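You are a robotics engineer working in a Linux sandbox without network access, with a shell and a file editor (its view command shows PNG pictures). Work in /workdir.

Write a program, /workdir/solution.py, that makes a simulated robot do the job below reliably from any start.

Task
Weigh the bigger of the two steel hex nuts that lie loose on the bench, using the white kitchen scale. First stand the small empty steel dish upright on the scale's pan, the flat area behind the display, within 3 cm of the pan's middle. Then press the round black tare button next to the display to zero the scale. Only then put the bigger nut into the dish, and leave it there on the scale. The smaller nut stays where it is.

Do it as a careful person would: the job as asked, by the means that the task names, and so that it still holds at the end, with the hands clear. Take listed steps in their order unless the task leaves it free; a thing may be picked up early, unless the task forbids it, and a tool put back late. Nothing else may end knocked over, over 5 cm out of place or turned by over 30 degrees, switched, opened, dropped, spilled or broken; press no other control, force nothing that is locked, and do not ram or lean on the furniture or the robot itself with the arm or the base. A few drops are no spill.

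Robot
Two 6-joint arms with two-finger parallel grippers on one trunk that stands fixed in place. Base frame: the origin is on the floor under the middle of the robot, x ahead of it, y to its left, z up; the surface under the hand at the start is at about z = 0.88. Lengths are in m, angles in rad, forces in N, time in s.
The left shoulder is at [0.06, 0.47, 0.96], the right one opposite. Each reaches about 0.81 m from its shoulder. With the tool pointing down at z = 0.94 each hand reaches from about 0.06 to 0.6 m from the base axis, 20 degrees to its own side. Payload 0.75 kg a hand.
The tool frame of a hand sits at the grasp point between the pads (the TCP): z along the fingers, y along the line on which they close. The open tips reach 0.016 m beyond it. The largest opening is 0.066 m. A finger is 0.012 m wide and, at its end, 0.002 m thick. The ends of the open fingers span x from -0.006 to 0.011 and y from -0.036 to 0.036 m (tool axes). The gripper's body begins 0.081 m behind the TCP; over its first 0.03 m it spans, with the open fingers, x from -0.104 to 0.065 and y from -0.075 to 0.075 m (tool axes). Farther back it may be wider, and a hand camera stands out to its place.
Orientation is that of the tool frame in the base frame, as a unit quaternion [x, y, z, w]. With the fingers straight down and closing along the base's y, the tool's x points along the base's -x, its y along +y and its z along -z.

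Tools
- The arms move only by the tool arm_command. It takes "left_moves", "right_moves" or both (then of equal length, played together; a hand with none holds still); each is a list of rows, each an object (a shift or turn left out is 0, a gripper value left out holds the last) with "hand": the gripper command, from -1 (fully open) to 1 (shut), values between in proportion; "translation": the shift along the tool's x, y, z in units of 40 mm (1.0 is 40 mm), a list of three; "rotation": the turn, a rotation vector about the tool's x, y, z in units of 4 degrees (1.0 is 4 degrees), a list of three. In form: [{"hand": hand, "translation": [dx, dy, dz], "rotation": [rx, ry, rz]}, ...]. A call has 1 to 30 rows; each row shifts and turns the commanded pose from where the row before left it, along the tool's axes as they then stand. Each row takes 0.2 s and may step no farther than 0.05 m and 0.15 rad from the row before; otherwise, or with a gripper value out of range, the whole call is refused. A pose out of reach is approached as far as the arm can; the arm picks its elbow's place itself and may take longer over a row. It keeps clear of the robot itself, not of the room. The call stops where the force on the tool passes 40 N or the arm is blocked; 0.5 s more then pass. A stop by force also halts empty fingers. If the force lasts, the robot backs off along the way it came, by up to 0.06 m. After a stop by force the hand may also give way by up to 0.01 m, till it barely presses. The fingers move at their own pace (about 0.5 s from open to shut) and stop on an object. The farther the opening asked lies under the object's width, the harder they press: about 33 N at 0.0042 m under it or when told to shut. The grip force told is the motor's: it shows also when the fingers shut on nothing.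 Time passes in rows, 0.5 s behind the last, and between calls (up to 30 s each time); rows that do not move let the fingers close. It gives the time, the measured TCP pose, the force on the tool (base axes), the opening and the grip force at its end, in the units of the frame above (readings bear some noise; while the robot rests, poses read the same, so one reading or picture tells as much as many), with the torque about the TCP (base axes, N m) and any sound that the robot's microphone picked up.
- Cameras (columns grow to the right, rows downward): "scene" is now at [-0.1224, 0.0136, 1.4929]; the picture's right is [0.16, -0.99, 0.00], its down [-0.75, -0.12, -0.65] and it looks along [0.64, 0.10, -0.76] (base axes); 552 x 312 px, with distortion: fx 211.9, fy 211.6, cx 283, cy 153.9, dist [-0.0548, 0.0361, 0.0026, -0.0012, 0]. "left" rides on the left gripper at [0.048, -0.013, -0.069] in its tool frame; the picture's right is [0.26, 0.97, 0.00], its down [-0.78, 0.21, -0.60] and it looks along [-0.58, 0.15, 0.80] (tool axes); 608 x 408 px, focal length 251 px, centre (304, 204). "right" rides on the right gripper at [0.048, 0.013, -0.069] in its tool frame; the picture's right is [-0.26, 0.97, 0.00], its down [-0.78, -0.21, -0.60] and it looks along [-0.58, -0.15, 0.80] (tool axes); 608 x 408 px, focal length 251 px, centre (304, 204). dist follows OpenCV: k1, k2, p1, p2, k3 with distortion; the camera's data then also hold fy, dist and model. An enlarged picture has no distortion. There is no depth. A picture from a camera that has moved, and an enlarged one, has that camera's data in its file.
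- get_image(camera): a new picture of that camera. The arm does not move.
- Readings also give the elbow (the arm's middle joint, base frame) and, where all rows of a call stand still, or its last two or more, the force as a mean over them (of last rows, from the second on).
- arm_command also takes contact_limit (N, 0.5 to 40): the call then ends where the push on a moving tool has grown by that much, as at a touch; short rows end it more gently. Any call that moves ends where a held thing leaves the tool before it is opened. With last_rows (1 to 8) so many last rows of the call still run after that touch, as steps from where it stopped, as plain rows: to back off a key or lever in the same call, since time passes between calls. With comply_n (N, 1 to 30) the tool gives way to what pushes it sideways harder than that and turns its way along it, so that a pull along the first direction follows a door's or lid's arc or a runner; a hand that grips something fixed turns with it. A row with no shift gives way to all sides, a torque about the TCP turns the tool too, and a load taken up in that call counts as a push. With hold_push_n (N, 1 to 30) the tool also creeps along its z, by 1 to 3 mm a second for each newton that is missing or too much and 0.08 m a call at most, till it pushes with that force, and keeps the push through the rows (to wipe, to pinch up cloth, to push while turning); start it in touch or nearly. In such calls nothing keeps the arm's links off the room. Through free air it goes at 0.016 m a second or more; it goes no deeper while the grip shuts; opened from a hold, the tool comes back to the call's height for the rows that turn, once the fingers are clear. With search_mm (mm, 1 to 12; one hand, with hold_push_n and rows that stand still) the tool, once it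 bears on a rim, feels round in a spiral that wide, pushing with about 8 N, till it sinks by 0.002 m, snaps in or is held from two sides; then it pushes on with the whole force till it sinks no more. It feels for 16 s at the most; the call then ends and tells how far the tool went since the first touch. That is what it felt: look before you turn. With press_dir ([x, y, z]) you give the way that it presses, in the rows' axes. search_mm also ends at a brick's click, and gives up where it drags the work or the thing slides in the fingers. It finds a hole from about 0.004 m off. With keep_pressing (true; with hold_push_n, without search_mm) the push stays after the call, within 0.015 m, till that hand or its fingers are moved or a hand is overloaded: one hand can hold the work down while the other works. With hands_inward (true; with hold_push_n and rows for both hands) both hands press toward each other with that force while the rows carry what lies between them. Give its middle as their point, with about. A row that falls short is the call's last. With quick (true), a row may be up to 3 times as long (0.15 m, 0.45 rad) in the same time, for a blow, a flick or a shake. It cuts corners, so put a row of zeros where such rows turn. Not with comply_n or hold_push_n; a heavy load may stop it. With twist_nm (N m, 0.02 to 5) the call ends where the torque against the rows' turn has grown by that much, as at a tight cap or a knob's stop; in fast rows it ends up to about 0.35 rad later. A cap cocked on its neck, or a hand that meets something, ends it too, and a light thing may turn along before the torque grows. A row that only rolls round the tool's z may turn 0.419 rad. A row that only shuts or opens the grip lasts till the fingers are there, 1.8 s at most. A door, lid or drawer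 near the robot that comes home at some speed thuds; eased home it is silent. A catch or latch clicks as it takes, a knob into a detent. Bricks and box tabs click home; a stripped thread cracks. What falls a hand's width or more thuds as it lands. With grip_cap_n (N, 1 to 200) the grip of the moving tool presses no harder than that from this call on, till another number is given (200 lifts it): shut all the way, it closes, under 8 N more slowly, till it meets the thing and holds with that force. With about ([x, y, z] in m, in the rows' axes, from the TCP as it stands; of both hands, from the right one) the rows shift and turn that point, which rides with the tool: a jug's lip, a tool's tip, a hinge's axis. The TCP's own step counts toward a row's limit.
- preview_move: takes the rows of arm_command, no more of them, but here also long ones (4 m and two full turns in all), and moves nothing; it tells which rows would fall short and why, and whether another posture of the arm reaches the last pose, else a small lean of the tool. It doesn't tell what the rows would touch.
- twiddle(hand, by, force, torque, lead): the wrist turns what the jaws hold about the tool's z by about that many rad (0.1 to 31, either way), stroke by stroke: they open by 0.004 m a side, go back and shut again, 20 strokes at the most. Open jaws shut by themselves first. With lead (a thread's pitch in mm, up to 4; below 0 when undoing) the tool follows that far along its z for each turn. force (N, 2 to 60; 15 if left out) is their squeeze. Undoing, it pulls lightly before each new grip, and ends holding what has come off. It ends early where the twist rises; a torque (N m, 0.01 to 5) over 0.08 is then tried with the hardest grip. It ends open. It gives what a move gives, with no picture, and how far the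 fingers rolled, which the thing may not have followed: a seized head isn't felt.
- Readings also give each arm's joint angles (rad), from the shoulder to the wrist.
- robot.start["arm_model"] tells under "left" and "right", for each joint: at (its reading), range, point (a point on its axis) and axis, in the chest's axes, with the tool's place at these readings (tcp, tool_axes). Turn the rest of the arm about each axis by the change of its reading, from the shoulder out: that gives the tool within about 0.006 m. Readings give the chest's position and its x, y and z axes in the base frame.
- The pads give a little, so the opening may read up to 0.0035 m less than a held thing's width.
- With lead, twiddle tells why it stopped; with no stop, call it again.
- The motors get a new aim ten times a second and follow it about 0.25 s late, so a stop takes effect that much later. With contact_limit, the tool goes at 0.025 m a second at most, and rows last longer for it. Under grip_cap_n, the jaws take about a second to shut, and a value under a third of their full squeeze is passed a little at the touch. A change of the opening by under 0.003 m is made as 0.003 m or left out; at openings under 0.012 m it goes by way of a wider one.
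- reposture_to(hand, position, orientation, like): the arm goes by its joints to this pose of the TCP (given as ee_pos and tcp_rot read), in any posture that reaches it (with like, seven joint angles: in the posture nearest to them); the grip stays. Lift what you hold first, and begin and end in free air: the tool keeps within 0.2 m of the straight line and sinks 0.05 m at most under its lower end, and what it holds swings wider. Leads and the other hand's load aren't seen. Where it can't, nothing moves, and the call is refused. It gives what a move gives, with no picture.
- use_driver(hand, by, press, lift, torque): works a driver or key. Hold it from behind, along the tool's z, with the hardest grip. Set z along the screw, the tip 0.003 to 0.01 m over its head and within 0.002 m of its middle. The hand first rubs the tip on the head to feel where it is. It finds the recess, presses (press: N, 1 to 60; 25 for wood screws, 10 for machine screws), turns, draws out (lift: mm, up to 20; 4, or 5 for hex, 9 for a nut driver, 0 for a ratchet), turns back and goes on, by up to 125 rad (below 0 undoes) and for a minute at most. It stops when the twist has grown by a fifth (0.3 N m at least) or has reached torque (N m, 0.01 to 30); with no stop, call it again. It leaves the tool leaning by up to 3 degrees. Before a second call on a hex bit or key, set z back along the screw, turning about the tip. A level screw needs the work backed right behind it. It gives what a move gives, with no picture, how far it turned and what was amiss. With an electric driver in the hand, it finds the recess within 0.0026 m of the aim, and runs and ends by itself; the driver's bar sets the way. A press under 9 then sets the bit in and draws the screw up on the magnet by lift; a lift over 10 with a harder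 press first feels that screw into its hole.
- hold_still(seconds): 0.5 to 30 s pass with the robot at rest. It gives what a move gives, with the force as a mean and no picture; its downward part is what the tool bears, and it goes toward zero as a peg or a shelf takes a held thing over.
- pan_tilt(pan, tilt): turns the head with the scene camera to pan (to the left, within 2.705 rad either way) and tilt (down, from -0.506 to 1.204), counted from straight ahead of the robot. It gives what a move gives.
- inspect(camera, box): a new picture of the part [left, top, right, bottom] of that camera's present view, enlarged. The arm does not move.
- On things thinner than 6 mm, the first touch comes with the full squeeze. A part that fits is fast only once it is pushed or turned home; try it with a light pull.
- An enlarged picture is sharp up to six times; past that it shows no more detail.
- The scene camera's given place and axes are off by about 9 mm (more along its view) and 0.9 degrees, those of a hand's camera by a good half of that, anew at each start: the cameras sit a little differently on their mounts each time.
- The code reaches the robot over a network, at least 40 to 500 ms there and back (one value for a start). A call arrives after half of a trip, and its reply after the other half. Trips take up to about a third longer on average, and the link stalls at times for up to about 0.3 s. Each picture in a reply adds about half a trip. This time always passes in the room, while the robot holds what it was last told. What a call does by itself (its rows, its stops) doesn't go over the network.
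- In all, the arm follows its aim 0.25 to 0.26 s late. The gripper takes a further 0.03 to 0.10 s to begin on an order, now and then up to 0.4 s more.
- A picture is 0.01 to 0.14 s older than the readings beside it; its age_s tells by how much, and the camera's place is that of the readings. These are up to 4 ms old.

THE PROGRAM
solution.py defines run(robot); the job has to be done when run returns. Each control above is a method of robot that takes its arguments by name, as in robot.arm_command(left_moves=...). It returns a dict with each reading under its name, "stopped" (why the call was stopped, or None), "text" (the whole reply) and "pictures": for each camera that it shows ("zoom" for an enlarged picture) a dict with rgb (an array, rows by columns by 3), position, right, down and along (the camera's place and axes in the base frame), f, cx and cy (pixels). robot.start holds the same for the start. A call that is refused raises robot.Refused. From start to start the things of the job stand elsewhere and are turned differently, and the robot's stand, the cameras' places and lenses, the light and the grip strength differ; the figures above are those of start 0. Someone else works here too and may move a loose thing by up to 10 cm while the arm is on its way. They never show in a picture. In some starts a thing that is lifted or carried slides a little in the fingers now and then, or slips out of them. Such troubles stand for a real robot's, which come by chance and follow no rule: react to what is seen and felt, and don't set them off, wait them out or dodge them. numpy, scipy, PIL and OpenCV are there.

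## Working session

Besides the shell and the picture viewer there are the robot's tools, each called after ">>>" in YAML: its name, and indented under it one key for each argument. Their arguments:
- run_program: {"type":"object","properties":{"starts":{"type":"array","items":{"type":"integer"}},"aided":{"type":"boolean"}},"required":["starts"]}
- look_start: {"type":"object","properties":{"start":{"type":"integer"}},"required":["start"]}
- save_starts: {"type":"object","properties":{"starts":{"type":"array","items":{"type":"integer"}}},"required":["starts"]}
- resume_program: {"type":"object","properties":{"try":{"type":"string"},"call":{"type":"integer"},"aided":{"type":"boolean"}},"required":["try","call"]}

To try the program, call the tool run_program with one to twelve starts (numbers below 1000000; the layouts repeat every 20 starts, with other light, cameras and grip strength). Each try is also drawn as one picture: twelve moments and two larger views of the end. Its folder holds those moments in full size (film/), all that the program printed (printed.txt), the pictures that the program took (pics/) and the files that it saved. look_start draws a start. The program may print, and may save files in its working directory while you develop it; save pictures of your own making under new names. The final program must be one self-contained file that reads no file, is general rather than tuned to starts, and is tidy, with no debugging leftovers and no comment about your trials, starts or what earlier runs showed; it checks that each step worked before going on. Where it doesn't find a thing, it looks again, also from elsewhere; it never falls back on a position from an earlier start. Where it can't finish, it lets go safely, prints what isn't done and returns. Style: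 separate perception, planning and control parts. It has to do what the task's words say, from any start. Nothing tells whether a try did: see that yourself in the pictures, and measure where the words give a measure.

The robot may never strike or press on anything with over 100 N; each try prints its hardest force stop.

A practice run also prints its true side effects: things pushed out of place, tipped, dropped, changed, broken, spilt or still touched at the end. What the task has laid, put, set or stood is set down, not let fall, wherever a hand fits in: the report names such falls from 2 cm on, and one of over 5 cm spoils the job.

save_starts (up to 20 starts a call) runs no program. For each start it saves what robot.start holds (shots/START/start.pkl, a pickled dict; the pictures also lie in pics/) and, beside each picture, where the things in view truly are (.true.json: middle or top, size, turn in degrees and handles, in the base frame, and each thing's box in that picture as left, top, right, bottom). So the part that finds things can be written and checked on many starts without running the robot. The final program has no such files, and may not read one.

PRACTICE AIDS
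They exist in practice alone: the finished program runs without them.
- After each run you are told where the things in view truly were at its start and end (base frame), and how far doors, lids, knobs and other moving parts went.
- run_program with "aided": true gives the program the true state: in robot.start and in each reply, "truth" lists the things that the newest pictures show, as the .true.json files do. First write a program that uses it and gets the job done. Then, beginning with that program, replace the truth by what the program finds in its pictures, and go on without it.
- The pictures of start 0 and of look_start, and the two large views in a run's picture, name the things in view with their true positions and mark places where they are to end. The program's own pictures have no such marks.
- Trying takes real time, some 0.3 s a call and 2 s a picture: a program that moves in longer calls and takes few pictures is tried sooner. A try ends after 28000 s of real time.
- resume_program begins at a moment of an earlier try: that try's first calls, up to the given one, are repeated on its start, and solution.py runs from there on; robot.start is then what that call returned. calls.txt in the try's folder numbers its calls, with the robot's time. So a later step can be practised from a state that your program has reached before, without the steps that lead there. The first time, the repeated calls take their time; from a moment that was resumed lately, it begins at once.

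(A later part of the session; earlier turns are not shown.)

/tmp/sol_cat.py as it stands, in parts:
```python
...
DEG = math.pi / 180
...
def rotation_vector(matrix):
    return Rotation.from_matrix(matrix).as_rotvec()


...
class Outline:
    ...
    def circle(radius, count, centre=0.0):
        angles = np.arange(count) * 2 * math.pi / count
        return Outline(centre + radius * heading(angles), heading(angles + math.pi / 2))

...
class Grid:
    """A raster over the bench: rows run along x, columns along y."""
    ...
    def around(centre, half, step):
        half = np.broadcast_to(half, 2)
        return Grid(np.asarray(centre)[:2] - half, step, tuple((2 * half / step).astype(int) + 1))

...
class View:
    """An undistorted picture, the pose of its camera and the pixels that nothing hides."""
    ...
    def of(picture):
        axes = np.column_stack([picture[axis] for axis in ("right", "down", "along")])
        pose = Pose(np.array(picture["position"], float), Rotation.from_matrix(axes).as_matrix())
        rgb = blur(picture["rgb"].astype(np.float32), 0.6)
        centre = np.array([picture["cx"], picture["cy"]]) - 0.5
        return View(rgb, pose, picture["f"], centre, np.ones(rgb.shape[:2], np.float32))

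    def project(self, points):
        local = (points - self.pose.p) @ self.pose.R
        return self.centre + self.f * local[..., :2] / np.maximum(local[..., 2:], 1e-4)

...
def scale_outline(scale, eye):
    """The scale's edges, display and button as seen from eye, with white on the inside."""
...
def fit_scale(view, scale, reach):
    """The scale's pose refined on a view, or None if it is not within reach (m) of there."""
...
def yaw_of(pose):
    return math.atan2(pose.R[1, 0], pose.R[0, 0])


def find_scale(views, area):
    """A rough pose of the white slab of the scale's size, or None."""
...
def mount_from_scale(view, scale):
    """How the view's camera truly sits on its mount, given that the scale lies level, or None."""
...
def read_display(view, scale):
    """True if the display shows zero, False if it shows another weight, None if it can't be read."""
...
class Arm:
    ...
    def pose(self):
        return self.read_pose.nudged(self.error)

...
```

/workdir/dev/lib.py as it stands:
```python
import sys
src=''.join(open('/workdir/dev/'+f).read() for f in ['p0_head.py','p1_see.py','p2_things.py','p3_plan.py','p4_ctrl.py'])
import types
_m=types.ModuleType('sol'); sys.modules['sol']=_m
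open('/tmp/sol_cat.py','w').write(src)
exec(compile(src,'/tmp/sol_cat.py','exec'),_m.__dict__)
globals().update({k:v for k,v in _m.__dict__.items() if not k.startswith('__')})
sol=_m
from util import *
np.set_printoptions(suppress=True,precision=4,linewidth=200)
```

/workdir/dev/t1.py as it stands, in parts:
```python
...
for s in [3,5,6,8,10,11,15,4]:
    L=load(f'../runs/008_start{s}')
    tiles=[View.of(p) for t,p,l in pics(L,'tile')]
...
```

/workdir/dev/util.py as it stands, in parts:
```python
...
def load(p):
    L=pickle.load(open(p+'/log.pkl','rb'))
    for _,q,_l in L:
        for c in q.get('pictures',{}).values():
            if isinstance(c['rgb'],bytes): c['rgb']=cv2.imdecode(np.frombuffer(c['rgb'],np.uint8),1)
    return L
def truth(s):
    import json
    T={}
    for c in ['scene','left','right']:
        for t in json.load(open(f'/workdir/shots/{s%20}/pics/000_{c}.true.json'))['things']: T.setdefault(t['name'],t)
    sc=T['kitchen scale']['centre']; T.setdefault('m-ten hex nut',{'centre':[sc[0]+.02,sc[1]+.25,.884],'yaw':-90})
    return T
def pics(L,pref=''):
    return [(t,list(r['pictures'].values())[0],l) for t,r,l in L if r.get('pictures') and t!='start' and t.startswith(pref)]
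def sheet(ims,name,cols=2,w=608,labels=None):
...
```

>>> run_program:
  starts: [3,5,6,8,9,10,11,15,13,14]

```text
start 3: the program ran to its end; ended at 10 s after 10 calls; force stops 0; side effects: none; picture: runs/009_start3/film.png
truly, at the start (base frame, m): grit dish middle [0.365, -0.18, 0.898], turned 73.0 degrees; kitchen scale pan top [0.358, 0.06, 0.898], turned -90.0 degrees; kitchen scale tare button middle [0.254, 0.005, 0.899], slid to -0.0 (shut 0.0, open 0.002); m-sixteen hex nut middle [0.377, 0.182, 0.886], turned -129.0 degrees; kitchen scale middle [0.34, 0.06, 0.889], turned -90.0 degrees; right wire nail middle [0.51, 0.155, 0.926], slid to 0.0 (shut 0.0, open 0.016); m-ten hex nut middle [0.36, 0.31, 0.884], turned -90.0 degrees; left wire nail middle [0.51, 0.225, 0.926], slid to 0.0 (shut 0.0, open 0.016); nailed rail middle [0.51, 0.19, 0.897], turned -90.0 degrees; plywood feeder base middle [0.52, -0.21, 0.886], turned -87.0 degrees; mesh vent frame middle [0.545, -0.01, 0.889], turned -92.0 degrees; beech peg middle [0.59, 0.19, 0.926], slid to 0.0 (shut 0.0, open 0.014); pegged joint middle [0.59, 0.19, 0.9], turned -90.0 degrees; screwed cleat middle [0.51, 0.36, 0.897], turned -90.0 degrees; beech makers plaque middle [0.51, -0.37, 0.887], turned -93.0 degrees
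truly, at the end (base frame, m): grit dish middle [0.365, -0.18, 0.898], turned 73.0 degrees; kitchen scale pan top [0.358, 0.06, 0.898], turned -90.0 degrees; kitchen scale tare button middle [0.254, 0.005, 0.899], slid to -0.0 (shut 0.0, open 0.002); m-sixteen hex nut middle [0.377, 0.182, 0.886], turned -129.0 degrees; m-ten hex nut middle [0.36, 0.31, 0.884], turned -90.0 degrees; left wire nail middle [0.51, 0.225, 0.926], slid to 0.0 (shut 0.0, open 0.016); right wire nail middle [0.51, 0.155, 0.926], slid to 0.0 (shut 0.0, open 0.016); nailed rail middle [0.51, 0.19, 0.897], turned -90.0 degrees; kitchen scale middle [0.34, 0.06, 0.889], turned -90.0 degrees; plywood feeder base middle [0.52, -0.21, 0.886], turned -87.0 degrees; screwed cleat middle [0.51, 0.36, 0.897], turned -90.0 degrees; beech makers plaque middle [0.51, -0.37, 0.887], turned -93.0 degrees; beech peg middle [0.59, 0.19, 0.926], slid to 0.0 (shut 0.0, open 0.014); pegged joint middle [0.59, 0.19, 0.9], turned -90.0 degrees; old batten middle [0.585, 0.36, 0.897], turned -90.0 degrees; glue gun switch middle [0.654, -0.26, 0.921], turned to -0.0 degrees (shut 0.0, open 60.0)
truly, parts that move: kitchen scale tare button slides from 0 (shut) to 2 (open) mm: -0 at the start, -0 to -0 on the way, -0 at the end; right wire nail slides from 0 (shut) to 16 (open) mm: 0 at the start, 0 to 0 on the way, 0 at the end; left wire nail slides from 0 (shut) to 16 (open) mm: 0 at the start, 0 to 0 on the way, 0 at the end; beech peg slides from 0 (shut) to 14 (open) mm: 0 at the start, 0 to 0 on the way, 0 at the end; glue gun switch turns from 0 (shut) to 60 (open) degrees: -0 at the start, -0 to -0 on the way, -0 at the end; right wood screw slides from 0 (shut) to 18 (open) mm: -0 at the start, -0 to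 -0 on the way, -0 at the end; old screw slides from 0 (shut) to 18 (open) mm: 18 at the start, 18 to 18 on the way, 18 at the end; left wood screw slides from 0 (shut) to 18 (open) mm: -0 at the start, -0 to -0 on the way, -0 at the end

start 5: the program ran to its end; ended at 8 s after 10 calls; force stops 0; side effects: none; picture: runs/009_start5/film.png
truly, at the start (base frame, m): grit dish middle [0.469, -0.171, 0.898], turned -82.0 degrees; kitchen scale pan top [0.458, 0.01, 0.898], turned -90.0 degrees; kitchen scale tare button middle [0.354, -0.045, 0.899], slid to -0.0 (shut 0.0, open 0.002); m-sixteen hex nut middle [0.347, 0.179, 0.886], turned 176.0 degrees; kitchen scale middle [0.44, 0.01, 0.889], turned -90.0 degrees; m-ten hex nut middle [0.46, 0.26, 0.884], turned -90.0 degrees; nailed rail middle [0.61, 0.14, 0.897], turned -90.0 degrees; plywood feeder base middle [0.62, -0.26, 0.886], turned -87.0 degrees; right wood screw middle [0.61, 0.27, 0.925], slid to -0.0 (shut 0.0, open 0.018); mesh vent frame middle [0.645, -0.06, 0.889], turned -92.0 degrees
truly, at the end (base frame, m): grit dish middle [0.469, -0.171, 0.898], turned -82.0 degrees; kitchen scale pan top [0.458, 0.01, 0.898], turned -90.0 degrees; kitchen scale tare button middle [0.354, -0.045, 0.899], slid to -0.0 (shut 0.0, open 0.002); m-sixteen hex nut middle [0.347, 0.179, 0.886], turned 176.0 degrees; m-ten hex nut middle [0.46, 0.26, 0.884], turned -90.0 degrees; right wood screw middle [0.61, 0.27, 0.925], slid to -0.0 (shut 0.0, open 0.018); kitchen scale middle [0.44, 0.01, 0.889], turned -90.0 degrees; screwed cleat middle [0.61, 0.31, 0.897], turned -90.0 degrees; plywood feeder base middle [0.62, -0.26, 0.886], turned -87.0 degrees; nailed rail middle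 [0.61, 0.14, 0.897], turned -90.0 degrees; beech makers plaque middle [0.61, -0.42, 0.887], turned -93.0 degrees; beech peg middle [0.69, 0.14, 0.926], slid to 0.0 (shut 0.0, open 0.014)
truly, parts that move: kitchen scale tare button slides from 0 (shut) to 2 (open) mm: -0 at the start, -0 to -0 on the way, -0 at the end; right wood screw slides from 0 (shut) to 18 (open) mm: -0 at the start, -0 to -0 on the way, -0 at the end; beech peg slides from 0 (shut) to 14 (open) mm: 0 at the start, 0 to 0 on the way, 0 at the end

start 6: the program ran to its end; ended at 8 s after 10 calls; force stops 0; side effects: none; picture: runs/009_start6/film.png
truly, at the start (base frame, m): grit dish middle [0.299, -0.137, 0.898], turned 58.0 degrees; kitchen scale pan top [0.408, 0.06, 0.898], turned -90.0 degrees; kitchen scale tare button middle [0.304, 0.005, 0.899], slid to -0.0 (shut 0.0, open 0.002); m-sixteen hex nut middle [0.271, 0.251, 0.886], turned -160.0 degrees; kitchen scale middle [0.39, 0.06, 0.889], turned -90.0 degrees; right wire nail middle [0.56, 0.155, 0.926], slid to 0.0 (shut 0.0, open 0.016); nailed rail middle [0.56, 0.19, 0.897], turned -90.0 degrees; plywood feeder base middle [0.57, -0.21, 0.886], turned -87.0 degrees; mesh vent frame middle [0.595, -0.01, 0.889], turned -92.0 degrees; right wood screw middle [0.56, 0.32, 0.925], slid to -0.0 (shut 0.0, open 0.018); beech peg middle [0.64, 0.19, 0.926], slid to 0.0 (shut 0.0, open 0.014); pegged joint middle [0.64, 0.19, 0.9], turned -90.0 degrees; screwed cleat middle [0.56, 0.36, 0.897], turned -90.0 degrees
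truly, at the end (base frame, m): grit dish middle [0.299, -0.137, 0.898], turned 58.0 degrees; kitchen scale pan top [0.408, 0.06, 0.898], turned -90.0 degrees; kitchen scale tare button middle [0.304, 0.005, 0.899], slid to -0.0 (shut 0.0, open 0.002); m-sixteen hex nut middle [0.271, 0.251, 0.886], turned -160.0 degrees; right wood screw middle [0.56, 0.32, 0.925], slid to -0.0 (shut 0.0, open 0.018); kitchen scale middle [0.39, 0.06, 0.889], turned -90.0 degrees; right wire nail middle [0.56, 0.155, 0.926], slid to 0.0 (shut 0.0, open 0.016); nailed rail middle [0.56, 0.19, 0.897], turned -90.0 degrees; screwed cleat middle [0.56, 0.36, 0.897], turned -90.0 degrees; plywood feeder base middle [0.57, -0.21, 0.886], turned -87.0 degrees; beech makers plaque middle [0.56, -0.37, 0.887], turned -93.0 degrees; beech peg middle [0.64, 0.19, 0.926], slid to 0.0 (shut 0.0, open 0.014); pegged joint middle [0.64, 0.19, 0.9], turned -90.0 degrees; old batten middle [0.635, 0.36, 0.897], turned -90.0 degrees; glue gun switch middle [0.704, -0.26, 0.921], turned to -0.0 degrees (shut 0.0, open 60.0)
truly, parts that move: kitchen scale tare button slides from 0 (shut) to 2 (open) mm: -0 at the start, -0 to -0 on the way, -0 at the end; right wire nail slides from 0 (shut) to 16 (open) mm: 0 at the start, 0 to 0 on the way, 0 at the end; right wood screw slides from 0 (shut) to 18 (open) mm: -0 at the start, -0 to -0 on the way, -0 at the end; beech peg slides from 0 (shut) to 14 (open) mm: 0 at the start, 0 to 0 on the way, 0 at the end; glue gun switch turns from 0 (shut) to 60 (open) degrees: -0 at the start, -0 to -0 on the way, -0 at the end

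start 8: the program ran to its end; ended at 8 s after 10 calls; force stops 0; side effects: none; picture: runs/009_start8/film.png
truly, at the start (base frame, m): grit dish middle [0.393, -0.181, 0.898], turned -104.0 degrees; kitchen scale pan top [0.358, 0.01, 0.898], turned -90.0 degrees; kitchen scale tare button middle [0.254, -0.045, 0.899], slid to -0.0 (shut 0.0, open 0.002); m-sixteen hex nut middle [0.234, 0.192, 0.886], turned -135.0 degrees; kitchen scale middle [0.34, 0.01, 0.889], turned -90.0 degrees; right wire nail middle [0.51, 0.105, 0.926], slid to 0.0 (shut 0.0, open 0.016); m-ten hex nut middle [0.36, 0.26, 0.884], turned -90.0 degrees; left wire nail middle [0.51, 0.175, 0.926], slid to 0.0 (shut 0.0, open 0.016); plywood feeder base middle [0.52, -0.26, 0.886], turned -87.0 degrees; nailed rail middle [0.51, 0.14, 0.897], turned -90.0 degrees; mesh vent frame middle [0.545, -0.06, 0.889], turned -92.0 degrees; right wood screw middle [0.51, 0.27, 0.925], slid to -0.0 (shut 0.0, open 0.018); beech peg middle [0.59, 0.14, 0.926], slid to 0.0 (shut 0.0, open 0.014); pegged joint middle [0.59, 0.14, 0.9], turned -90.0 degrees; beech makers plaque middle [0.51, -0.42, 0.887], turned -93.0 degrees; screwed cleat middle [0.51, 0.31, 0.897], turned -90.0 degrees
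truly, at the end (base frame, m): grit dish middle [0.393, -0.181, 0.898], turned -104.0 degrees; kitchen scale pan top [0.358, 0.01, 0.898], turned -90.0 degrees; kitchen scale tare button middle [0.254, -0.045, 0.899], slid to -0.0 (shut 0.0, open 0.002); m-sixteen hex nut middle [0.234, 0.192, 0.886], turned -135.0 degrees; m-ten hex nut middle [0.36, 0.26, 0.884], turned -90.0 degrees; right wood screw middle [0.51, 0.27, 0.925], slid to -0.0 (shut 0.0, open 0.018); left wire nail middle [0.51, 0.175, 0.926], slid to 0.0 (shut 0.0, open 0.016); screwed cleat middle [0.51, 0.31, 0.897], turned -90.0 degrees; plywood feeder base middle [0.52, -0.26, 0.886], turned -87.0 degrees; right wire nail middle [0.51, 0.105, 0.926], slid to 0.0 (shut 0.0, open 0.016); nailed rail middle [0.51, 0.14, 0.897], turned -90.0 degrees; beech makers plaque middle [0.51, -0.42, 0.887], turned -93.0 degrees; kitchen scale middle [0.34, 0.01, 0.889], turned -90.0 degrees; beech peg middle [0.59, 0.14, 0.926], slid to 0.0 (shut 0.0, open 0.014); old batten middle [0.585, 0.31, 0.897], turned -90.0 degrees; pegged joint middle [0.59, 0.14, 0.9], turned -90.0 degrees
truly, parts that move: kitchen scale tare button slides from 0 (shut) to 2 (open) mm: -0 at the start, -0 to -0 on the way, -0 at the end; right wire nail slides from 0 (shut) to 16 (open) mm: 0 at the start, 0 to 0 on the way, 0 at the end; left wire nail slides from 0 (shut) to 16 (open) mm: 0 at the start, 0 to 0 on the way, 0 at the end; right wood screw slides from 0 (shut) to 18 (open) mm: -0 at the start, -0 to -0 on the way, -0 at the end; beech peg slides from 0 (shut) to 14 (open) mm: 0 at the start, 0 to 0 on the way, 0 at the end; left wood screw slides from 0 (shut) to 18 (open) mm: -0 at the start, -0 to -0 on the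 way, -0 at the end; old screw slides from 0 (shut) to 18 (open) mm: 18 at the start, 18 to 18 on the way, 18 at the end

start 9: the program ran to its end; ended at 9 s after 10 calls; force stops 0; side effects: none; picture: runs/009_start9/film.png
truly, at the start (base frame, m): grit dish middle [0.376, -0.147, 0.898], turned 150.0 degrees; kitchen scale pan top [0.408, 0.06, 0.898], turned -90.0 degrees; kitchen scale tare button middle [0.304, 0.005, 0.899], slid to -0.0 (shut 0.0, open 0.002); m-sixteen hex nut middle [0.341, 0.205, 0.886], turned 119.0 degrees; kitchen scale middle [0.39, 0.06, 0.889], turned -90.0 degrees; m-ten hex nut middle [0.41, 0.31, 0.884], turned -90.0 degrees; right wire nail middle [0.56, 0.155, 0.926], slid to 0.0 (shut 0.0, open 0.016); left wire nail middle [0.56, 0.225, 0.926], slid to 0.0 (shut 0.0, open 0.016); nailed rail middle [0.56, 0.19, 0.897], turned -90.0 degrees; right wood screw middle [0.56, 0.32, 0.925], slid to -0.0 (shut 0.0, open 0.018); beech peg middle [0.64, 0.19, 0.926], slid to 0.0 (shut 0.0, open 0.014); screwed cleat middle [0.56, 0.36, 0.897], turned -90.0 degrees; left wood screw middle [0.56, 0.4, 0.925], slid to -0.0 (shut 0.0, open 0.018); pegged joint middle [0.64, 0.19, 0.9], turned -90.0 degrees; plywood feeder base middle [0.57, -0.21, 0.886], turned -87.0 degrees; mesh vent frame middle [0.595, -0.01, 0.889], turned -92.0 degrees
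truly, at the end (base frame, m): grit dish middle [0.376, -0.147, 0.898], turned 150.0 degrees; kitchen scale pan top [0.408, 0.06, 0.898], turned -90.0 degrees; kitchen scale tare button middle [0.304, 0.005, 0.899], slid to -0.0 (shut 0.0, open 0.002); m-sixteen hex nut middle [0.341, 0.205, 0.886], turned 119.0 degrees; m-ten hex nut middle [0.41, 0.31, 0.884], turned -90.0 degrees; left wire nail middle [0.56, 0.225, 0.926], slid to 0.0 (shut 0.0, open 0.016); right wood screw middle [0.56, 0.32, 0.925], slid to -0.0 (shut 0.0, open 0.018); kitchen scale middle [0.39, 0.06, 0.889], turned -90.0 degrees; right wire nail middle [0.56, 0.155, 0.926], slid to 0.0 (shut 0.0, open 0.016); nailed rail middle [0.56, 0.19, 0.897], turned -90.0 degrees; left wood screw middle [0.56, 0.4, 0.925], slid to -0.0 (shut 0.0, open 0.018); screwed cleat middle [0.56, 0.36, 0.897], turned -90.0 degrees; plywood feeder base middle [0.57, -0.21, 0.886], turned -87.0 degrees; beech makers plaque middle [0.56, -0.37, 0.887], turned -93.0 degrees; beech peg middle [0.64, 0.19, 0.926], slid to 0.0 (shut 0.0, open 0.014); pegged joint middle [0.64, 0.19, 0.9], turned -90.0 degrees
truly, parts that move: kitchen scale tare button slides from 0 (shut) to 2 (open) mm: -0 at the start, -0 to -0 on the way, -0 at the end; right wire nail slides from 0 (shut) to 16 (open) mm: 0 at the start, 0 to 0 on the way, 0 at the end; left wire nail slides from 0 (shut) to 16 (open) mm: 0 at the start, 0 to 0 on the way, 0 at the end; right wood screw slides from 0 (shut) to 18 (open) mm: -0 at the start, -0 to -0 on the way, -0 at the end; beech peg slides from 0 (shut) to 14 (open) mm: 0 at the start, 0 to 0 on the way, 0 at the end; left wood screw slides from 0 (shut) to 18 (open) mm: -0 at the start,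 -0 to -0 on the way, -0 at the end

start 10: the program ran to its end; ended at 12 s after 10 calls; force stops 0; side effects: none; picture: runs/009_start10/film.png
truly, at the start (base frame, m): grit dish middle [0.33, -0.192, 0.898], turned -113.0 degrees; kitchen scale pan top [0.358, 0.06, 0.898], turned -90.0 degrees; kitchen scale tare button middle [0.254, 0.005, 0.899], slid to -0.0 (shut 0.0, open 0.002); m-sixteen hex nut middle [0.401, 0.336, 0.886], turned 101.0 degrees; kitchen scale middle [0.34, 0.06, 0.889], turned -90.0 degrees; m-ten hex nut middle [0.36, 0.31, 0.884], turned -90.0 degrees; plywood feeder base middle [0.52, -0.21, 0.886], turned -87.0 degrees; nailed rail middle [0.51, 0.19, 0.897], turned -90.0 degrees; mesh vent frame middle [0.545, -0.01, 0.889], turned -92.0 degrees; beech peg middle [0.59, 0.19, 0.926], slid to 0.0 (shut 0.0, open 0.014); pegged joint middle [0.59, 0.19, 0.9], turned -90.0 degrees; beech makers plaque middle [0.51, -0.37, 0.887], turned -93.0 degrees; screwed cleat middle [0.51, 0.36, 0.897], turned -90.0 degrees
truly, at the end (base frame, m): grit dish middle [0.33, -0.192, 0.898], turned -113.0 degrees; kitchen scale pan top [0.358, 0.06, 0.898], turned -90.0 degrees; kitchen scale tare button middle [0.254, 0.005, 0.899], slid to -0.0 (shut 0.0, open 0.002); m-sixteen hex nut middle [0.401, 0.336, 0.886], turned 101.0 degrees; m-ten hex nut middle [0.36, 0.31, 0.884], turned -90.0 degrees; nailed rail middle [0.51, 0.19, 0.897], turned -90.0 degrees; kitchen scale middle [0.34, 0.06, 0.889], turned -90.0 degrees; plywood feeder base middle [0.52, -0.21, 0.886], turned -87.0 degrees; screwed cleat middle [0.51, 0.36, 0.897], turned -90.0 degrees; beech makers plaque middle [0.51, -0.37, 0.887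], turned -93.0 degrees; beech peg middle [0.59, 0.19, 0.926], slid to 0.0 (shut 0.0, open 0.014); pegged joint middle [0.59, 0.19, 0.9], turned -90.0 degrees; old batten middle [0.585, 0.36, 0.897], turned -90.0 degrees; glue gun switch middle [0.654, -0.26, 0.921], turned to -0.0 degrees (shut 0.0, open 60.0); mesh vent frame middle [0.545, -0.01, 0.889], turned -92.0 degrees; glue gun middle [0.702, -0.245, 0.897], turned 90.0 degrees
truly, parts that move: kitchen scale tare button slides from 0 (shut) to 2 (open) mm: -0 at the start, -0 to -0 on the way, -0 at the end; beech peg slides from 0 (shut) to 14 (open) mm: 0 at the start, 0 to 0 on the way, 0 at the end; glue gun switch turns from 0 (shut) to 60 (open) degrees: -0 at the start, -0 to -0 on the way, -0 at the end; left wire nail slides from 0 (shut) to 16 (open) mm: 0 at the start, 0 to 0 on the way, 0 at the end; right wood screw slides from 0 (shut) to 18 (open) mm: -0 at the start, -0 to -0 on the way, -0 at the end; right wire nail slides from 0 (shut) to 16 (open) mm: 0 at the start, 0 to 0 on the way, 0 at the end; left wood screw slides from 0 (shut) to 18 (open) mm: -0 at the start, -0 to -0 on the way, -0 at the end

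start 11: the program ran to its end; ended at 8 s after 10 calls; force stops 0; side effects: none; picture: runs/009_start11/film.png
truly, at the start (base frame, m): grit dish middle [0.369, -0.358, 0.898], turned -119.0 degrees; kitchen scale pan top [0.408, -0.04, 0.898], turned -90.0 degrees; kitchen scale tare button middle [0.304, -0.095, 0.899], slid to -0.0 (shut 0.0, open 0.002); m-sixteen hex nut middle [0.346, 0.232, 0.886], turned -48.0 degrees; kitchen scale middle [0.39, -0.04, 0.889], turned -90.0 degrees; m-ten hex nut middle [0.41, 0.21, 0.884], turned -90.0 degrees; plywood feeder base middle [0.57, -0.31, 0.886], turned -87.0 degrees; right wire nail middle [0.56, 0.055, 0.926], slid to 0.0 (shut 0.0, open 0.016); left wire nail middle [0.56, 0.125, 0.926], slid to 0.0 (shut 0.0, open 0.016); nailed rail middle [0.56, 0.09, 0.897], turned -90.0 degrees; beech makers plaque middle [0.56, -0.47, 0.887], turned -93.0 degrees; right wood screw middle [0.56, 0.22, 0.925], slid to -0.0 (shut 0.0, open 0.018); mesh vent frame middle [0.595, -0.11, 0.889], turned -92.0 degrees; beech peg middle [0.64, 0.09, 0.926], slid to 0.0 (shut 0.0, open 0.014); screwed cleat middle [0.56, 0.26, 0.897], turned -90.0 degrees; pegged joint middle [0.64, 0.09, 0.9], turned -90.0 degrees
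truly, at the end (base frame, m): grit dish middle [0.369, -0.358, 0.898], turned -119.0 degrees; kitchen scale pan top [0.408, -0.04, 0.898], turned -90.0 degrees; kitchen scale tare button middle [0.304, -0.095, 0.899], slid to -0.0 (shut 0.0, open 0.002); m-sixteen hex nut middle [0.346, 0.232, 0.886], turned -48.0 degrees; m-ten hex nut middle [0.41, 0.21, 0.884], turned -90.0 degrees; right wood screw middle [0.56, 0.22, 0.925], slid to -0.0 (shut 0.0, open 0.018); screwed cleat middle [0.56, 0.26, 0.897], turned -90.0 degrees; kitchen scale middle [0.39, -0.04, 0.889], turned -90.0 degrees; left wire nail middle [0.56, 0.125, 0.926], slid to 0.0 (shut 0.0, open 0.016); plywood feeder base middle [0.57, -0.31, 0.886], turned -87.0 degrees; right wire nail middle [0.56, 0.055, 0.926], slid to 0.0 (shut 0.0, open 0.016); nailed rail middle [0.56, 0.09, 0.897], turned -90.0 degrees; old batten middle [0.635, 0.26, 0.897], turned -90.0 degrees; mesh vent frame middle [0.595, -0.11, 0.889], turned -92.0 degrees; beech peg middle [0.64, 0.09, 0.926], slid to 0.0 (shut 0.0, open 0.014); beech makers plaque middle [0.56, -0.47, 0.887], turned -93.0 degrees
truly, parts that move: kitchen scale tare button slides from 0 (shut) to 2 (open) mm: -0 at the start, -0 to -0 on the way, -0 at the end; right wire nail slides from 0 (shut) to 16 (open) mm: 0 at the start, 0 to 0 on the way, 0 at the end; left wire nail slides from 0 (shut) to 16 (open) mm: 0 at the start, 0 to 0 on the way, 0 at the end; right wood screw slides from 0 (shut) to 18 (open) mm: -0 at the start, -0 to -0 on the way, -0 at the end; beech peg slides from 0 (shut) to 14 (open) mm: 0 at the start, 0 to 0 on the way, 0 at the end; glue gun switch turns from 0 (shut) to 60 (open) degrees: -0 at the start, -0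 to -0 on the way, -0 at the end; left wood screw slides from 0 (shut) to 18 (open) mm: -0 at the start, -0 to -0 on the way, -0 at the end

start 15: the program ran to its end; ended at 9 s after 10 calls; force stops 0; side effects: none; picture: runs/009_start15/film.png
truly, at the start (base frame, m): grit dish middle [0.427, -0.225, 0.898], turned 146.0 degrees; kitchen scale pan top [0.458, 0.01, 0.898], turned -90.0 degrees; kitchen scale tare button middle [0.354, -0.045, 0.899], slid to -0.0 (shut 0.0, open 0.002); m-sixteen hex nut middle [0.498, 0.254, 0.886], turned 178.0 degrees; kitchen scale middle [0.44, 0.01, 0.889], turned -90.0 degrees; m-ten hex nut middle [0.46, 0.26, 0.884], turned -90.0 degrees; right wire nail middle [0.61, 0.105, 0.926], slid to 0.0 (shut 0.0, open 0.016); left wire nail middle [0.61, 0.175, 0.926], slid to 0.0 (shut 0.0, open 0.016); nailed rail middle [0.61, 0.14, 0.897], turned -90.0 degrees; plywood feeder base middle [0.62, -0.26, 0.886], turned -87.0 degrees; right wood screw middle [0.61, 0.27, 0.925], slid to -0.0 (shut 0.0, open 0.018); mesh vent frame middle [0.645, -0.06, 0.889], turned -92.0 degrees; beech makers plaque middle [0.61, -0.42, 0.887], turned -93.0 degrees; beech peg middle [0.69, 0.14, 0.926], slid to 0.0 (shut 0.0, open 0.014); screwed cleat middle [0.61, 0.31, 0.897], turned -90.0 degrees
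truly, at the end (base frame, m): grit dish middle [0.427, -0.225, 0.898], turned 146.0 degrees; kitchen scale pan top [0.458, 0.01, 0.898], turned -90.0 degrees; kitchen scale tare button middle [0.354, -0.045, 0.899], slid to -0.0 (shut 0.0, open 0.002); m-sixteen hex nut middle [0.498, 0.254, 0.886], turned 178.0 degrees; m-ten hex nut middle [0.46, 0.26, 0.884], turned -90.0 degrees; right wood screw middle [0.61, 0.27, 0.925], slid to -0.0 (shut 0.0, open 0.018); left wire nail middle [0.61, 0.175, 0.926], slid to 0.0 (shut 0.0, open 0.016); left wood screw middle [0.61, 0.35, 0.925], slid to -0.0 (shut 0.0, open 0.018); kitchen scale middle [0.44, 0.01, 0.889], turned -90.0 degrees; screwed cleat middle [0.61, 0.31, 0.897], turned -90.0 degrees; right wire nail middle [0.61, 0.105, 0.926], slid to 0.0 (shut 0.0, open 0.016); nailed rail middle [0.61, 0.14, 0.897], turned -90.0 degrees; plywood feeder base middle [0.62, -0.26, 0.886], turned -87.0 degrees; beech makers plaque middle [0.61, -0.42, 0.887], turned -93.0 degrees; beech peg middle [0.69, 0.14, 0.926], slid to 0.0 (shut 0.0, open 0.014); old batten middle [0.685, 0.31, 0.897], turned -90.0 degrees
truly, parts that move: kitchen scale tare button slides from 0 (shut) to 2 (open) mm: -0 at the start, -0 to -0 on the way, -0 at the end; right wire nail slides from 0 (shut) to 16 (open) mm: 0 at the start, 0 to 0 on the way, 0 at the end; left wire nail slides from 0 (shut) to 16 (open) mm: 0 at the start, 0 to 0 on the way, 0 at the end; right wood screw slides from 0 (shut) to 18 (open) mm: -0 at the start, -0 to -0 on the way, -0 at the end; beech peg slides from 0 (shut) to 14 (open) mm: 0 at the start, 0 to 0 on the way, 0 at the end; left wood screw slides from 0 (shut) to 18 (open) mm: -0 at the start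, -0 to -0 on the way, -0 at the end

start 13: the program ran to its end; ended at 7 s after 10 calls; force stops 0; side effects: none; picture: runs/009_start13/film.png
truly, at the start (base frame, m): grit dish middle [0.388, -0.229, 0.898], turned -26.0 degrees; kitchen scale pan top [0.358, 0.06, 0.898], turned -90.0 degrees; kitchen scale tare button middle [0.254, 0.005, 0.899], slid to -0.0 (shut 0.0, open 0.002); m-sixteen hex nut middle [0.313, 0.368, 0.886], turned -125.0 degrees; kitchen scale middle [0.34, 0.06, 0.889], turned -90.0 degrees; right wire nail middle [0.51, 0.155, 0.926], slid to 0.0 (shut 0.0, open 0.016); left wire nail middle [0.51, 0.225, 0.926], slid to 0.0 (shut 0.0, open 0.016); m-ten hex nut middle [0.36, 0.31, 0.884], turned -90.0 degrees; nailed rail middle [0.51, 0.19, 0.897], turned -90.0 degrees; plywood feeder base middle [0.52, -0.21, 0.886], turned -87.0 degrees; mesh vent frame middle [0.545, -0.01, 0.889], turned -92.0 degrees; beech peg middle [0.59, 0.19, 0.926], slid to 0.0 (shut 0.0, open 0.014); right wood screw middle [0.51, 0.32, 0.925], slid to -0.0 (shut 0.0, open 0.018); pegged joint middle [0.59, 0.19, 0.9], turned -90.0 degrees; screwed cleat middle [0.51, 0.36, 0.897], turned -90.0 degrees; beech makers plaque middle [0.51, -0.37, 0.887], turned -93.0 degrees
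truly, at the end (base frame, m): grit dish middle [0.388, -0.229, 0.898], turned -26.0 degrees; kitchen scale pan top [0.358, 0.06, 0.898], turned -90.0 degrees; kitchen scale tare button middle [0.254, 0.005, 0.899], slid to -0.0 (shut 0.0, open 0.002); m-sixteen hex nut middle [0.313, 0.368, 0.886], turned -125.0 degrees; m-ten hex nut middle [0.36, 0.31, 0.884], turned -90.0 degrees; left wire nail middle [0.51, 0.225, 0.926], slid to 0.0 (shut 0.0, open 0.016); right wood screw middle [0.51, 0.32, 0.925], slid to -0.0 (shut 0.0, open 0.018); right wire nail middle [0.51, 0.155, 0.926], slid to 0.0 (shut 0.0, open 0.016); nailed rail middle [0.51, 0.19, 0.897], turned -90.0 degrees; kitchen scale middle [0.34, 0.06, 0.889], turned -90.0 degrees; screwed cleat middle [0.51, 0.36, 0.897], turned -90.0 degrees; plywood feeder base middle [0.52, -0.21, 0.886], turned -87.0 degrees; beech makers plaque middle [0.51, -0.37, 0.887], turned -93.0 degrees; beech peg middle [0.59, 0.19, 0.926], slid to 0.0 (shut 0.0, open 0.014); pegged joint middle [0.59, 0.19, 0.9], turned -90.0 degrees; old batten middle [0.585, 0.36, 0.897], turned -90.0 degrees
truly, parts that move: kitchen scale tare button slides from 0 (shut) to 2 (open) mm: -0 at the start, -0 to -0 on the way, -0 at the end; right wire nail slides from 0 (shut) to 16 (open) mm: 0 at the start, 0 to 0 on the way, 0 at the end; left wire nail slides from 0 (shut) to 16 (open) mm: 0 at the start, 0 to 0 on the way, 0 at the end; beech peg slides from 0 (shut) to 14 (open) mm: 0 at the start, 0 to 0 on the way, 0 at the end; right wood screw slides from 0 (shut) to 18 (open) mm: -0 at the start, -0 to -0 on the way, -0 at the end; left wood screw slides from 0 (shut) to 18 (open) mm: -0 at the start, -0 to -0 on the way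, -0 at the end

start 14: the program ran to its end; ended at 7 s after 10 calls; force stops 0; side effects: none; picture: runs/009_start14/film.png
truly, at the start (base frame, m): grit dish middle [0.326, -0.17, 0.898], turned 115.0 degrees; kitchen scale pan top [0.408, 0.06, 0.898], turned -90.0 degrees; kitchen scale tare button middle [0.304, 0.005, 0.899], slid to -0.0 (shut 0.0, open 0.002); m-sixteen hex nut middle [0.29, 0.325, 0.886], turned -133.0 degrees; kitchen scale middle [0.39, 0.06, 0.889], turned -90.0 degrees; m-ten hex nut middle [0.41, 0.31, 0.884], turned -90.0 degrees; nailed rail middle [0.56, 0.19, 0.897], turned -90.0 degrees; plywood feeder base middle [0.57, -0.21, 0.886], turned -87.0 degrees; right wood screw middle [0.56, 0.32, 0.925], slid to -0.0 (shut 0.0, open 0.018); mesh vent frame middle [0.595, -0.01, 0.889], turned -92.0 degrees; beech peg middle [0.64, 0.19, 0.926], slid to 0.0 (shut 0.0, open 0.014); screwed cleat middle [0.56, 0.36, 0.897], turned -90.0 degrees; beech makers plaque middle [0.56, -0.37, 0.887], turned -93.0 degrees; left wood screw middle [0.56, 0.4, 0.925], slid to -0.0 (shut 0.0, open 0.018); pegged joint middle [0.64, 0.19, 0.9], turned -90.0 degrees
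truly, at the end (base frame, m): grit dish middle [0.326, -0.17, 0.898], turned 115.0 degrees; kitchen scale pan top [0.408, 0.06, 0.898], turned -90.0 degrees; kitchen scale tare button middle [0.304, 0.005, 0.899], slid to -0.0 (shut 0.0, open 0.002); m-sixteen hex nut middle [0.29, 0.325, 0.886], turned -133.0 degrees; m-ten hex nut middle [0.41, 0.31, 0.884], turned -90.0 degrees; right wood screw middle [0.56, 0.32, 0.925], slid to -0.0 (shut 0.0, open 0.018); kitchen scale middle [0.39, 0.06, 0.889], turned -90.0 degrees; nailed rail middle [0.56, 0.19, 0.897], turned -90.0 degrees; left wood screw middle [0.56, 0.4, 0.925], slid to -0.0 (shut 0.0, open 0.018); screwed cleat middle [0.56, 0.36, 0.897], turned -90.0 degrees; plywood feeder base middle [0.57, -0.21, 0.886], turned -87.0 degrees; beech makers plaque middle [0.56, -0.37, 0.887], turned -93.0 degrees; beech peg middle [0.64, 0.19, 0.926], slid to 0.0 (shut 0.0, open 0.014); pegged joint middle [0.64, 0.19, 0.9], turned -90.0 degrees; old batten middle [0.635, 0.36, 0.897], turned -90.0 degrees; glue gun switch middle [0.704, -0.26, 0.921], turned to -0.0 degrees (shut 0.0, open 60.0)
truly, parts that move: kitchen scale tare button slides from 0 (shut) to 2 (open) mm: -0 at the start, -0 to -0 on the way, -0 at the end; right wood screw slides from 0 (shut) to 18 (open) mm: -0 at the start, -0 to -0 on the way, -0 at the end; beech peg slides from 0 (shut) to 14 (open) mm: 0 at the start, 0 to 0 on the way, 0 at the end; left wood screw slides from 0 (shut) to 18 (open) mm: -0 at the start, -0 to -0 on the way, -0 at the end; glue gun switch turns from 0 (shut) to 60 (open) degrees: -0 at the start, -0 to -0 on the way, -0 at the end; left wire nail slides from 0 (shut) to 16 (open) mm: 0 at the start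, 0 to 0 on the way, 0 at the end; right wire nail slides from 0 (shut) to 16 (open) mm: 0 at the start, 0 to 0 on the way, 0 at the end
```

```bash
cd /workdir/dev; cat > t2.py <<'E'
from lib import *
def draw(v,outl,col=(255,0,0),im=None,k=2):
    if im is None: im=cv2.resize(v.rgb,None,fx=k,fy=k,interpolation=cv2.INTER_CUBIC).clip(0,255).astype(np.uint8).copy()
    for p in v.project(outl.points): cv2.circle(im,tuple(np.rint(((p+.5)*k-.5)*16).astype(int)),16,col,-1,cv2.LINE_AA,4)
    return im
RUNS=[(s,f'../runs/009_start{s}') for s in [3,5,6,8,9,10,11,15,13,14]]+[(s,f'../runs/008_start{s}') for s in [4,12,17,19]]
if __name__=='__main__':
  ims=[]
  for s,r in RUNS:
    L=load(r); T=truth(s); c=np.array(T['kitchen scale']['centre'])+[0,0,.009]
    tiles=[View.of(p) for t,p,l in pics(L,'tile')]
    area=Grid.around([.39,0],[.22,.55],.001)
    sc=find_scale(tiles,area)
    v=View.of(pics(L,'scale')[0][1])
    s2=fit_scale(v,sc,.008)
    m=mount_from_scale(v,s2 or sc)
    if not m: print(s,'fail'); continue
    v2=replace(v,pose=v.pose@m); s3=fit_scale(v2,s2,.03); s3=fit_scale(v2,s3,.003)
    print(s,'fit',((s2.p-c)[:2]*1000).round(1), round(yaw_of(s2)/DEG,2),'mount',(m.p*1000).round(1),(rotation_vector(m.R)/DEG).round(2),'after',((s3.p-c)[:2]*1000).round(1),round(yaw_of(s3)/DEG,2), read_display(v2,s3), v.f)
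    ims.append(draw(v2,scale_outline(s3,v2.pose.p)))
  sheet(ims[:2],'a',1,0)
E
python t2.py
```

```text
3 fit [-3.2 -6.5] -0.67 mount [ 0.  -0.6 -2.5] [ 0.28 -0.15  0.12] after [ 1.2 -4.7] -0.8 True 1071.0Traceback (most recent call last):
  File "/workdir/dev/t2.py", line 18, in <module>
    v2=replace(v,pose=v.pose@m); s3=fit_scale(v2,s2,.03); s3=fit_scale(v2,s3,.003)
                                    ~~~~~~~~~^^^^^^^^^^^
  File "/tmp/sol_cat.py", line 476, in fit_scale
    pixels = reach * view.pixels_per_m(scale.p)
                                       ^^^^^^^
AttributeError: 'NoneType' object has no attribute 'p'
```

```bash
cd /workdir/dev; cat > t3.py <<'E'
from lib import *
from t2 import draw,RUNS
ims=[]
for s,r in RUNS[:2]:
    L=load(r)
    tiles=[View.of(p) for t,p,l in pics(L,'tile')]
    sc=find_scale(tiles,Grid.around([.39,0],[.22,.55],.001))
    v=View.of(pics(L,'scale')[0][1])
    ims.append(draw(v,scale_outline(sc,v.pose.p)))
sheet(ims,'a',1,0)
E
python t3.py
```

```text
(no output)
```

View /workdir/dev/a.png

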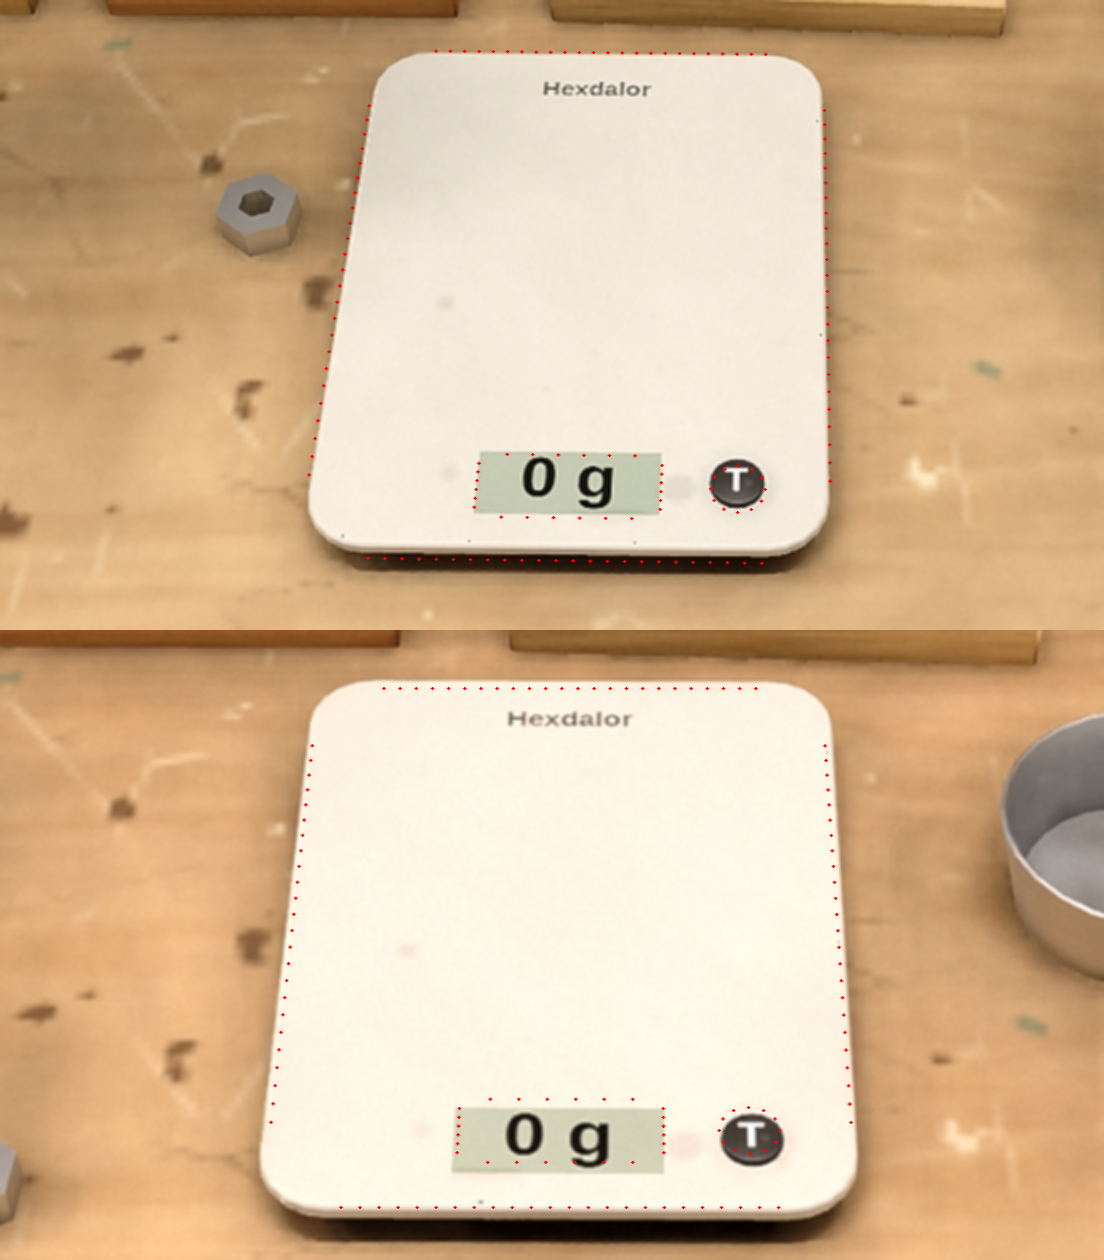

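```bash
cd /workdir/dev; python - <<'E'
from util import *
import json
for s in range(0,80):
    T={}
    for c in ['scene','left','right']:
        for t in json.load(open(f'/workdir/shots/{s}/pics/000_{c}.true.json'))['things']: T.setdefault(t['name'],t)
    if s in(0,5): print(T['kitchen scale'])
    print(s,[T.get(n,{}).get('size') for n in('kitchen scale','grit dish','m-sixteen hex nut','m-ten hex nut')]) if s%7==5 or s<4 else None
E
cat ../runs/009_start5/pics/*zoom*.json | head -50; ls ../runs/009_start5/pics
```

```text
{'name': 'kitchen scale', 'centre': [0.39, 0.01, 0.889], 'size': [0.17, 0.22, 0.018], 'yaw': -90.0, 'tilt': 0, 'foot_top_z': [0.88, 0.898], 'box': [281, 127, 332, 178]}
0 [[0.17, 0.22, 0.018], [0.096, 0.096, 0.036], [0.03, 0.03, 0.013], None]
1 [[0.17, 0.22, 0.018], [0.096, 0.096, 0.036], [0.03, 0.03, 0.013], [0.019, 0.019, 0.008]]
2 [[0.17, 0.22, 0.018], [0.096, 0.096, 0.036], [0.03, 0.03, 0.013], [0.019, 0.019, 0.008]]
3 [[0.17, 0.22, 0.018], [0.096, 0.096, 0.036], [0.03, 0.03, 0.013], [0.019, 0.019, 0.008]]
{'name': 'kitchen scale', 'centre': [0.44, 0.01, 0.889], 'size': [0.17, 0.22, 0.018], 'yaw': -90.0, 'tilt': 0, 'foot_top_z': [0.88, 0.898], 'box': [231, 107, 276, 151]}
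5 [[0.17, 0.22, 0.018], [0.096, 0.096, 0.036], [0.03, 0.03, 0.013], [0.019, 0.019, 0.008]]
12 [[0.17, 0.22, 0.018], [0.096, 0.096, 0.036], [0.03, 0.03, 0.013], [0.019, 0.019, 0.008]]
19 [[0.17, 0.22, 0.018], [0.096, 0.096, 0.036], [0.03, 0.03, 0.013], [0.019, 0.019, 0.008]]
26 [[0.17, 0.22, 0.018], [0.096, 0.096, 0.036], [0.03, 0.03, 0.013], [0.019, 0.019, 0.008]]
33 [[0.17, 0.22, 0.018], [0.096, 0.096, 0.036], [0.03, 0.03, 0.013], [0.019, 0.019, 0.008]]
40 [[0.17, 0.22, 0.018], [0.096, 0.096, 0.036], [0.03, 0.03, 0.013], None]
47 [[0.17, 0.22, 0.018], [0.096, 0.096, 0.036], [0.03, 0.03, 0.013], [0.019, 0.019, 0.008]]
54 [[0.17, 0.22, 0.018], [0.096, 0.096, 0.036], [0.03, 0.03, 0.013], [0.019, 0.019, 0.008]]
61 [[0.17, 0.22, 0.018], [0.096, 0.096, 0.036], [0.03, 0.03, 0.013], [0.019, 0.019, 0.008]]
68 [[0.17, 0.22, 0.018], [0.096, 0.096, 0.036], [0.03, 0.03, 0.013], [0.019, 0.019, 0.008]]
75 [[0.17, 0.22, 0.018], [0.096, 0.096, 0.036], [0.03, 0.03, 0.013], [0.019, 0.019, 0.008]]
{"position": [-0.1235, 0.0, 1.4901], "right": [0.0004, -1.0, 0.0], "down": [-0.7828, -0.0003, -0.6222], "along": [0.6222, 0.0003, -0.7828], "f": 781.9, "cx": 311.8, "cy": 171.2, "age_s": 0.057}{"position": [-0.1235, 0.0, 1.4901], "right": [0.0004, -1.0, 0.0], "down": [-0.7828, -0.0003, -0.6222], "along": [0.6222, 0.0003, -0.7828], "f": 772.3, "cx": 640.6, "cy": 172.3, "age_s": 0.03}{"position": [-0.1235, 0.0, 1.4901], "right": [0.0004, -1.0, 0.0], "down": [-0.7828, -0.0003, -0.6222], "along": [0.6222, 0.0003, -0.7828], "f": 769.9, "cx": -56.0, "cy": 172.2, "age_s": 0.047}{"position": [-0.1235, 0.0, 1.4901], "right": [0.0004, -1.0, 0.0], "down": [-0.7828, -0.0003, -0.6222], "along": [0.6222, 0.0003, -0.7828], "f": 1317.4, "cx": 312.6, "cy": 280.2, "age_s": 0.051}{"position": [-0.1235, 0.0, 1.4901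], "right": [0.0004, -1.0, 0.0], "down": [-0.7828, -0.0003, -0.6222], "along": [0.6222, 0.0003, -0.7828], "f": 2038.6, "cx": -155.3, "cy": 447.4, "age_s": 0.038}{"position": [-0.1235, 0.0, 1.4901], "right": [0.0004, -1.0, 0.0], "down": [-0.7828, -0.0003, -0.6222], "along": [0.6222, 0.0003, -0.7828], "f": 1717.5, "cx": 729.4, "cy": 165.7, "age_s": 0.053}000_left.json
000_left.png
000_right.json
000_right.png
000_scene.json
000_scene.png
005_scene.json
005_scene.png
006_zoom.json
006_zoom.png
007_zoom.json
007_zoom.png
008_zoom.json
008_zoom.png
009_zoom.json
009_zoom.png
010_zoom.json
010_zoom.png
011_zoom.json
011_zoom.png
```

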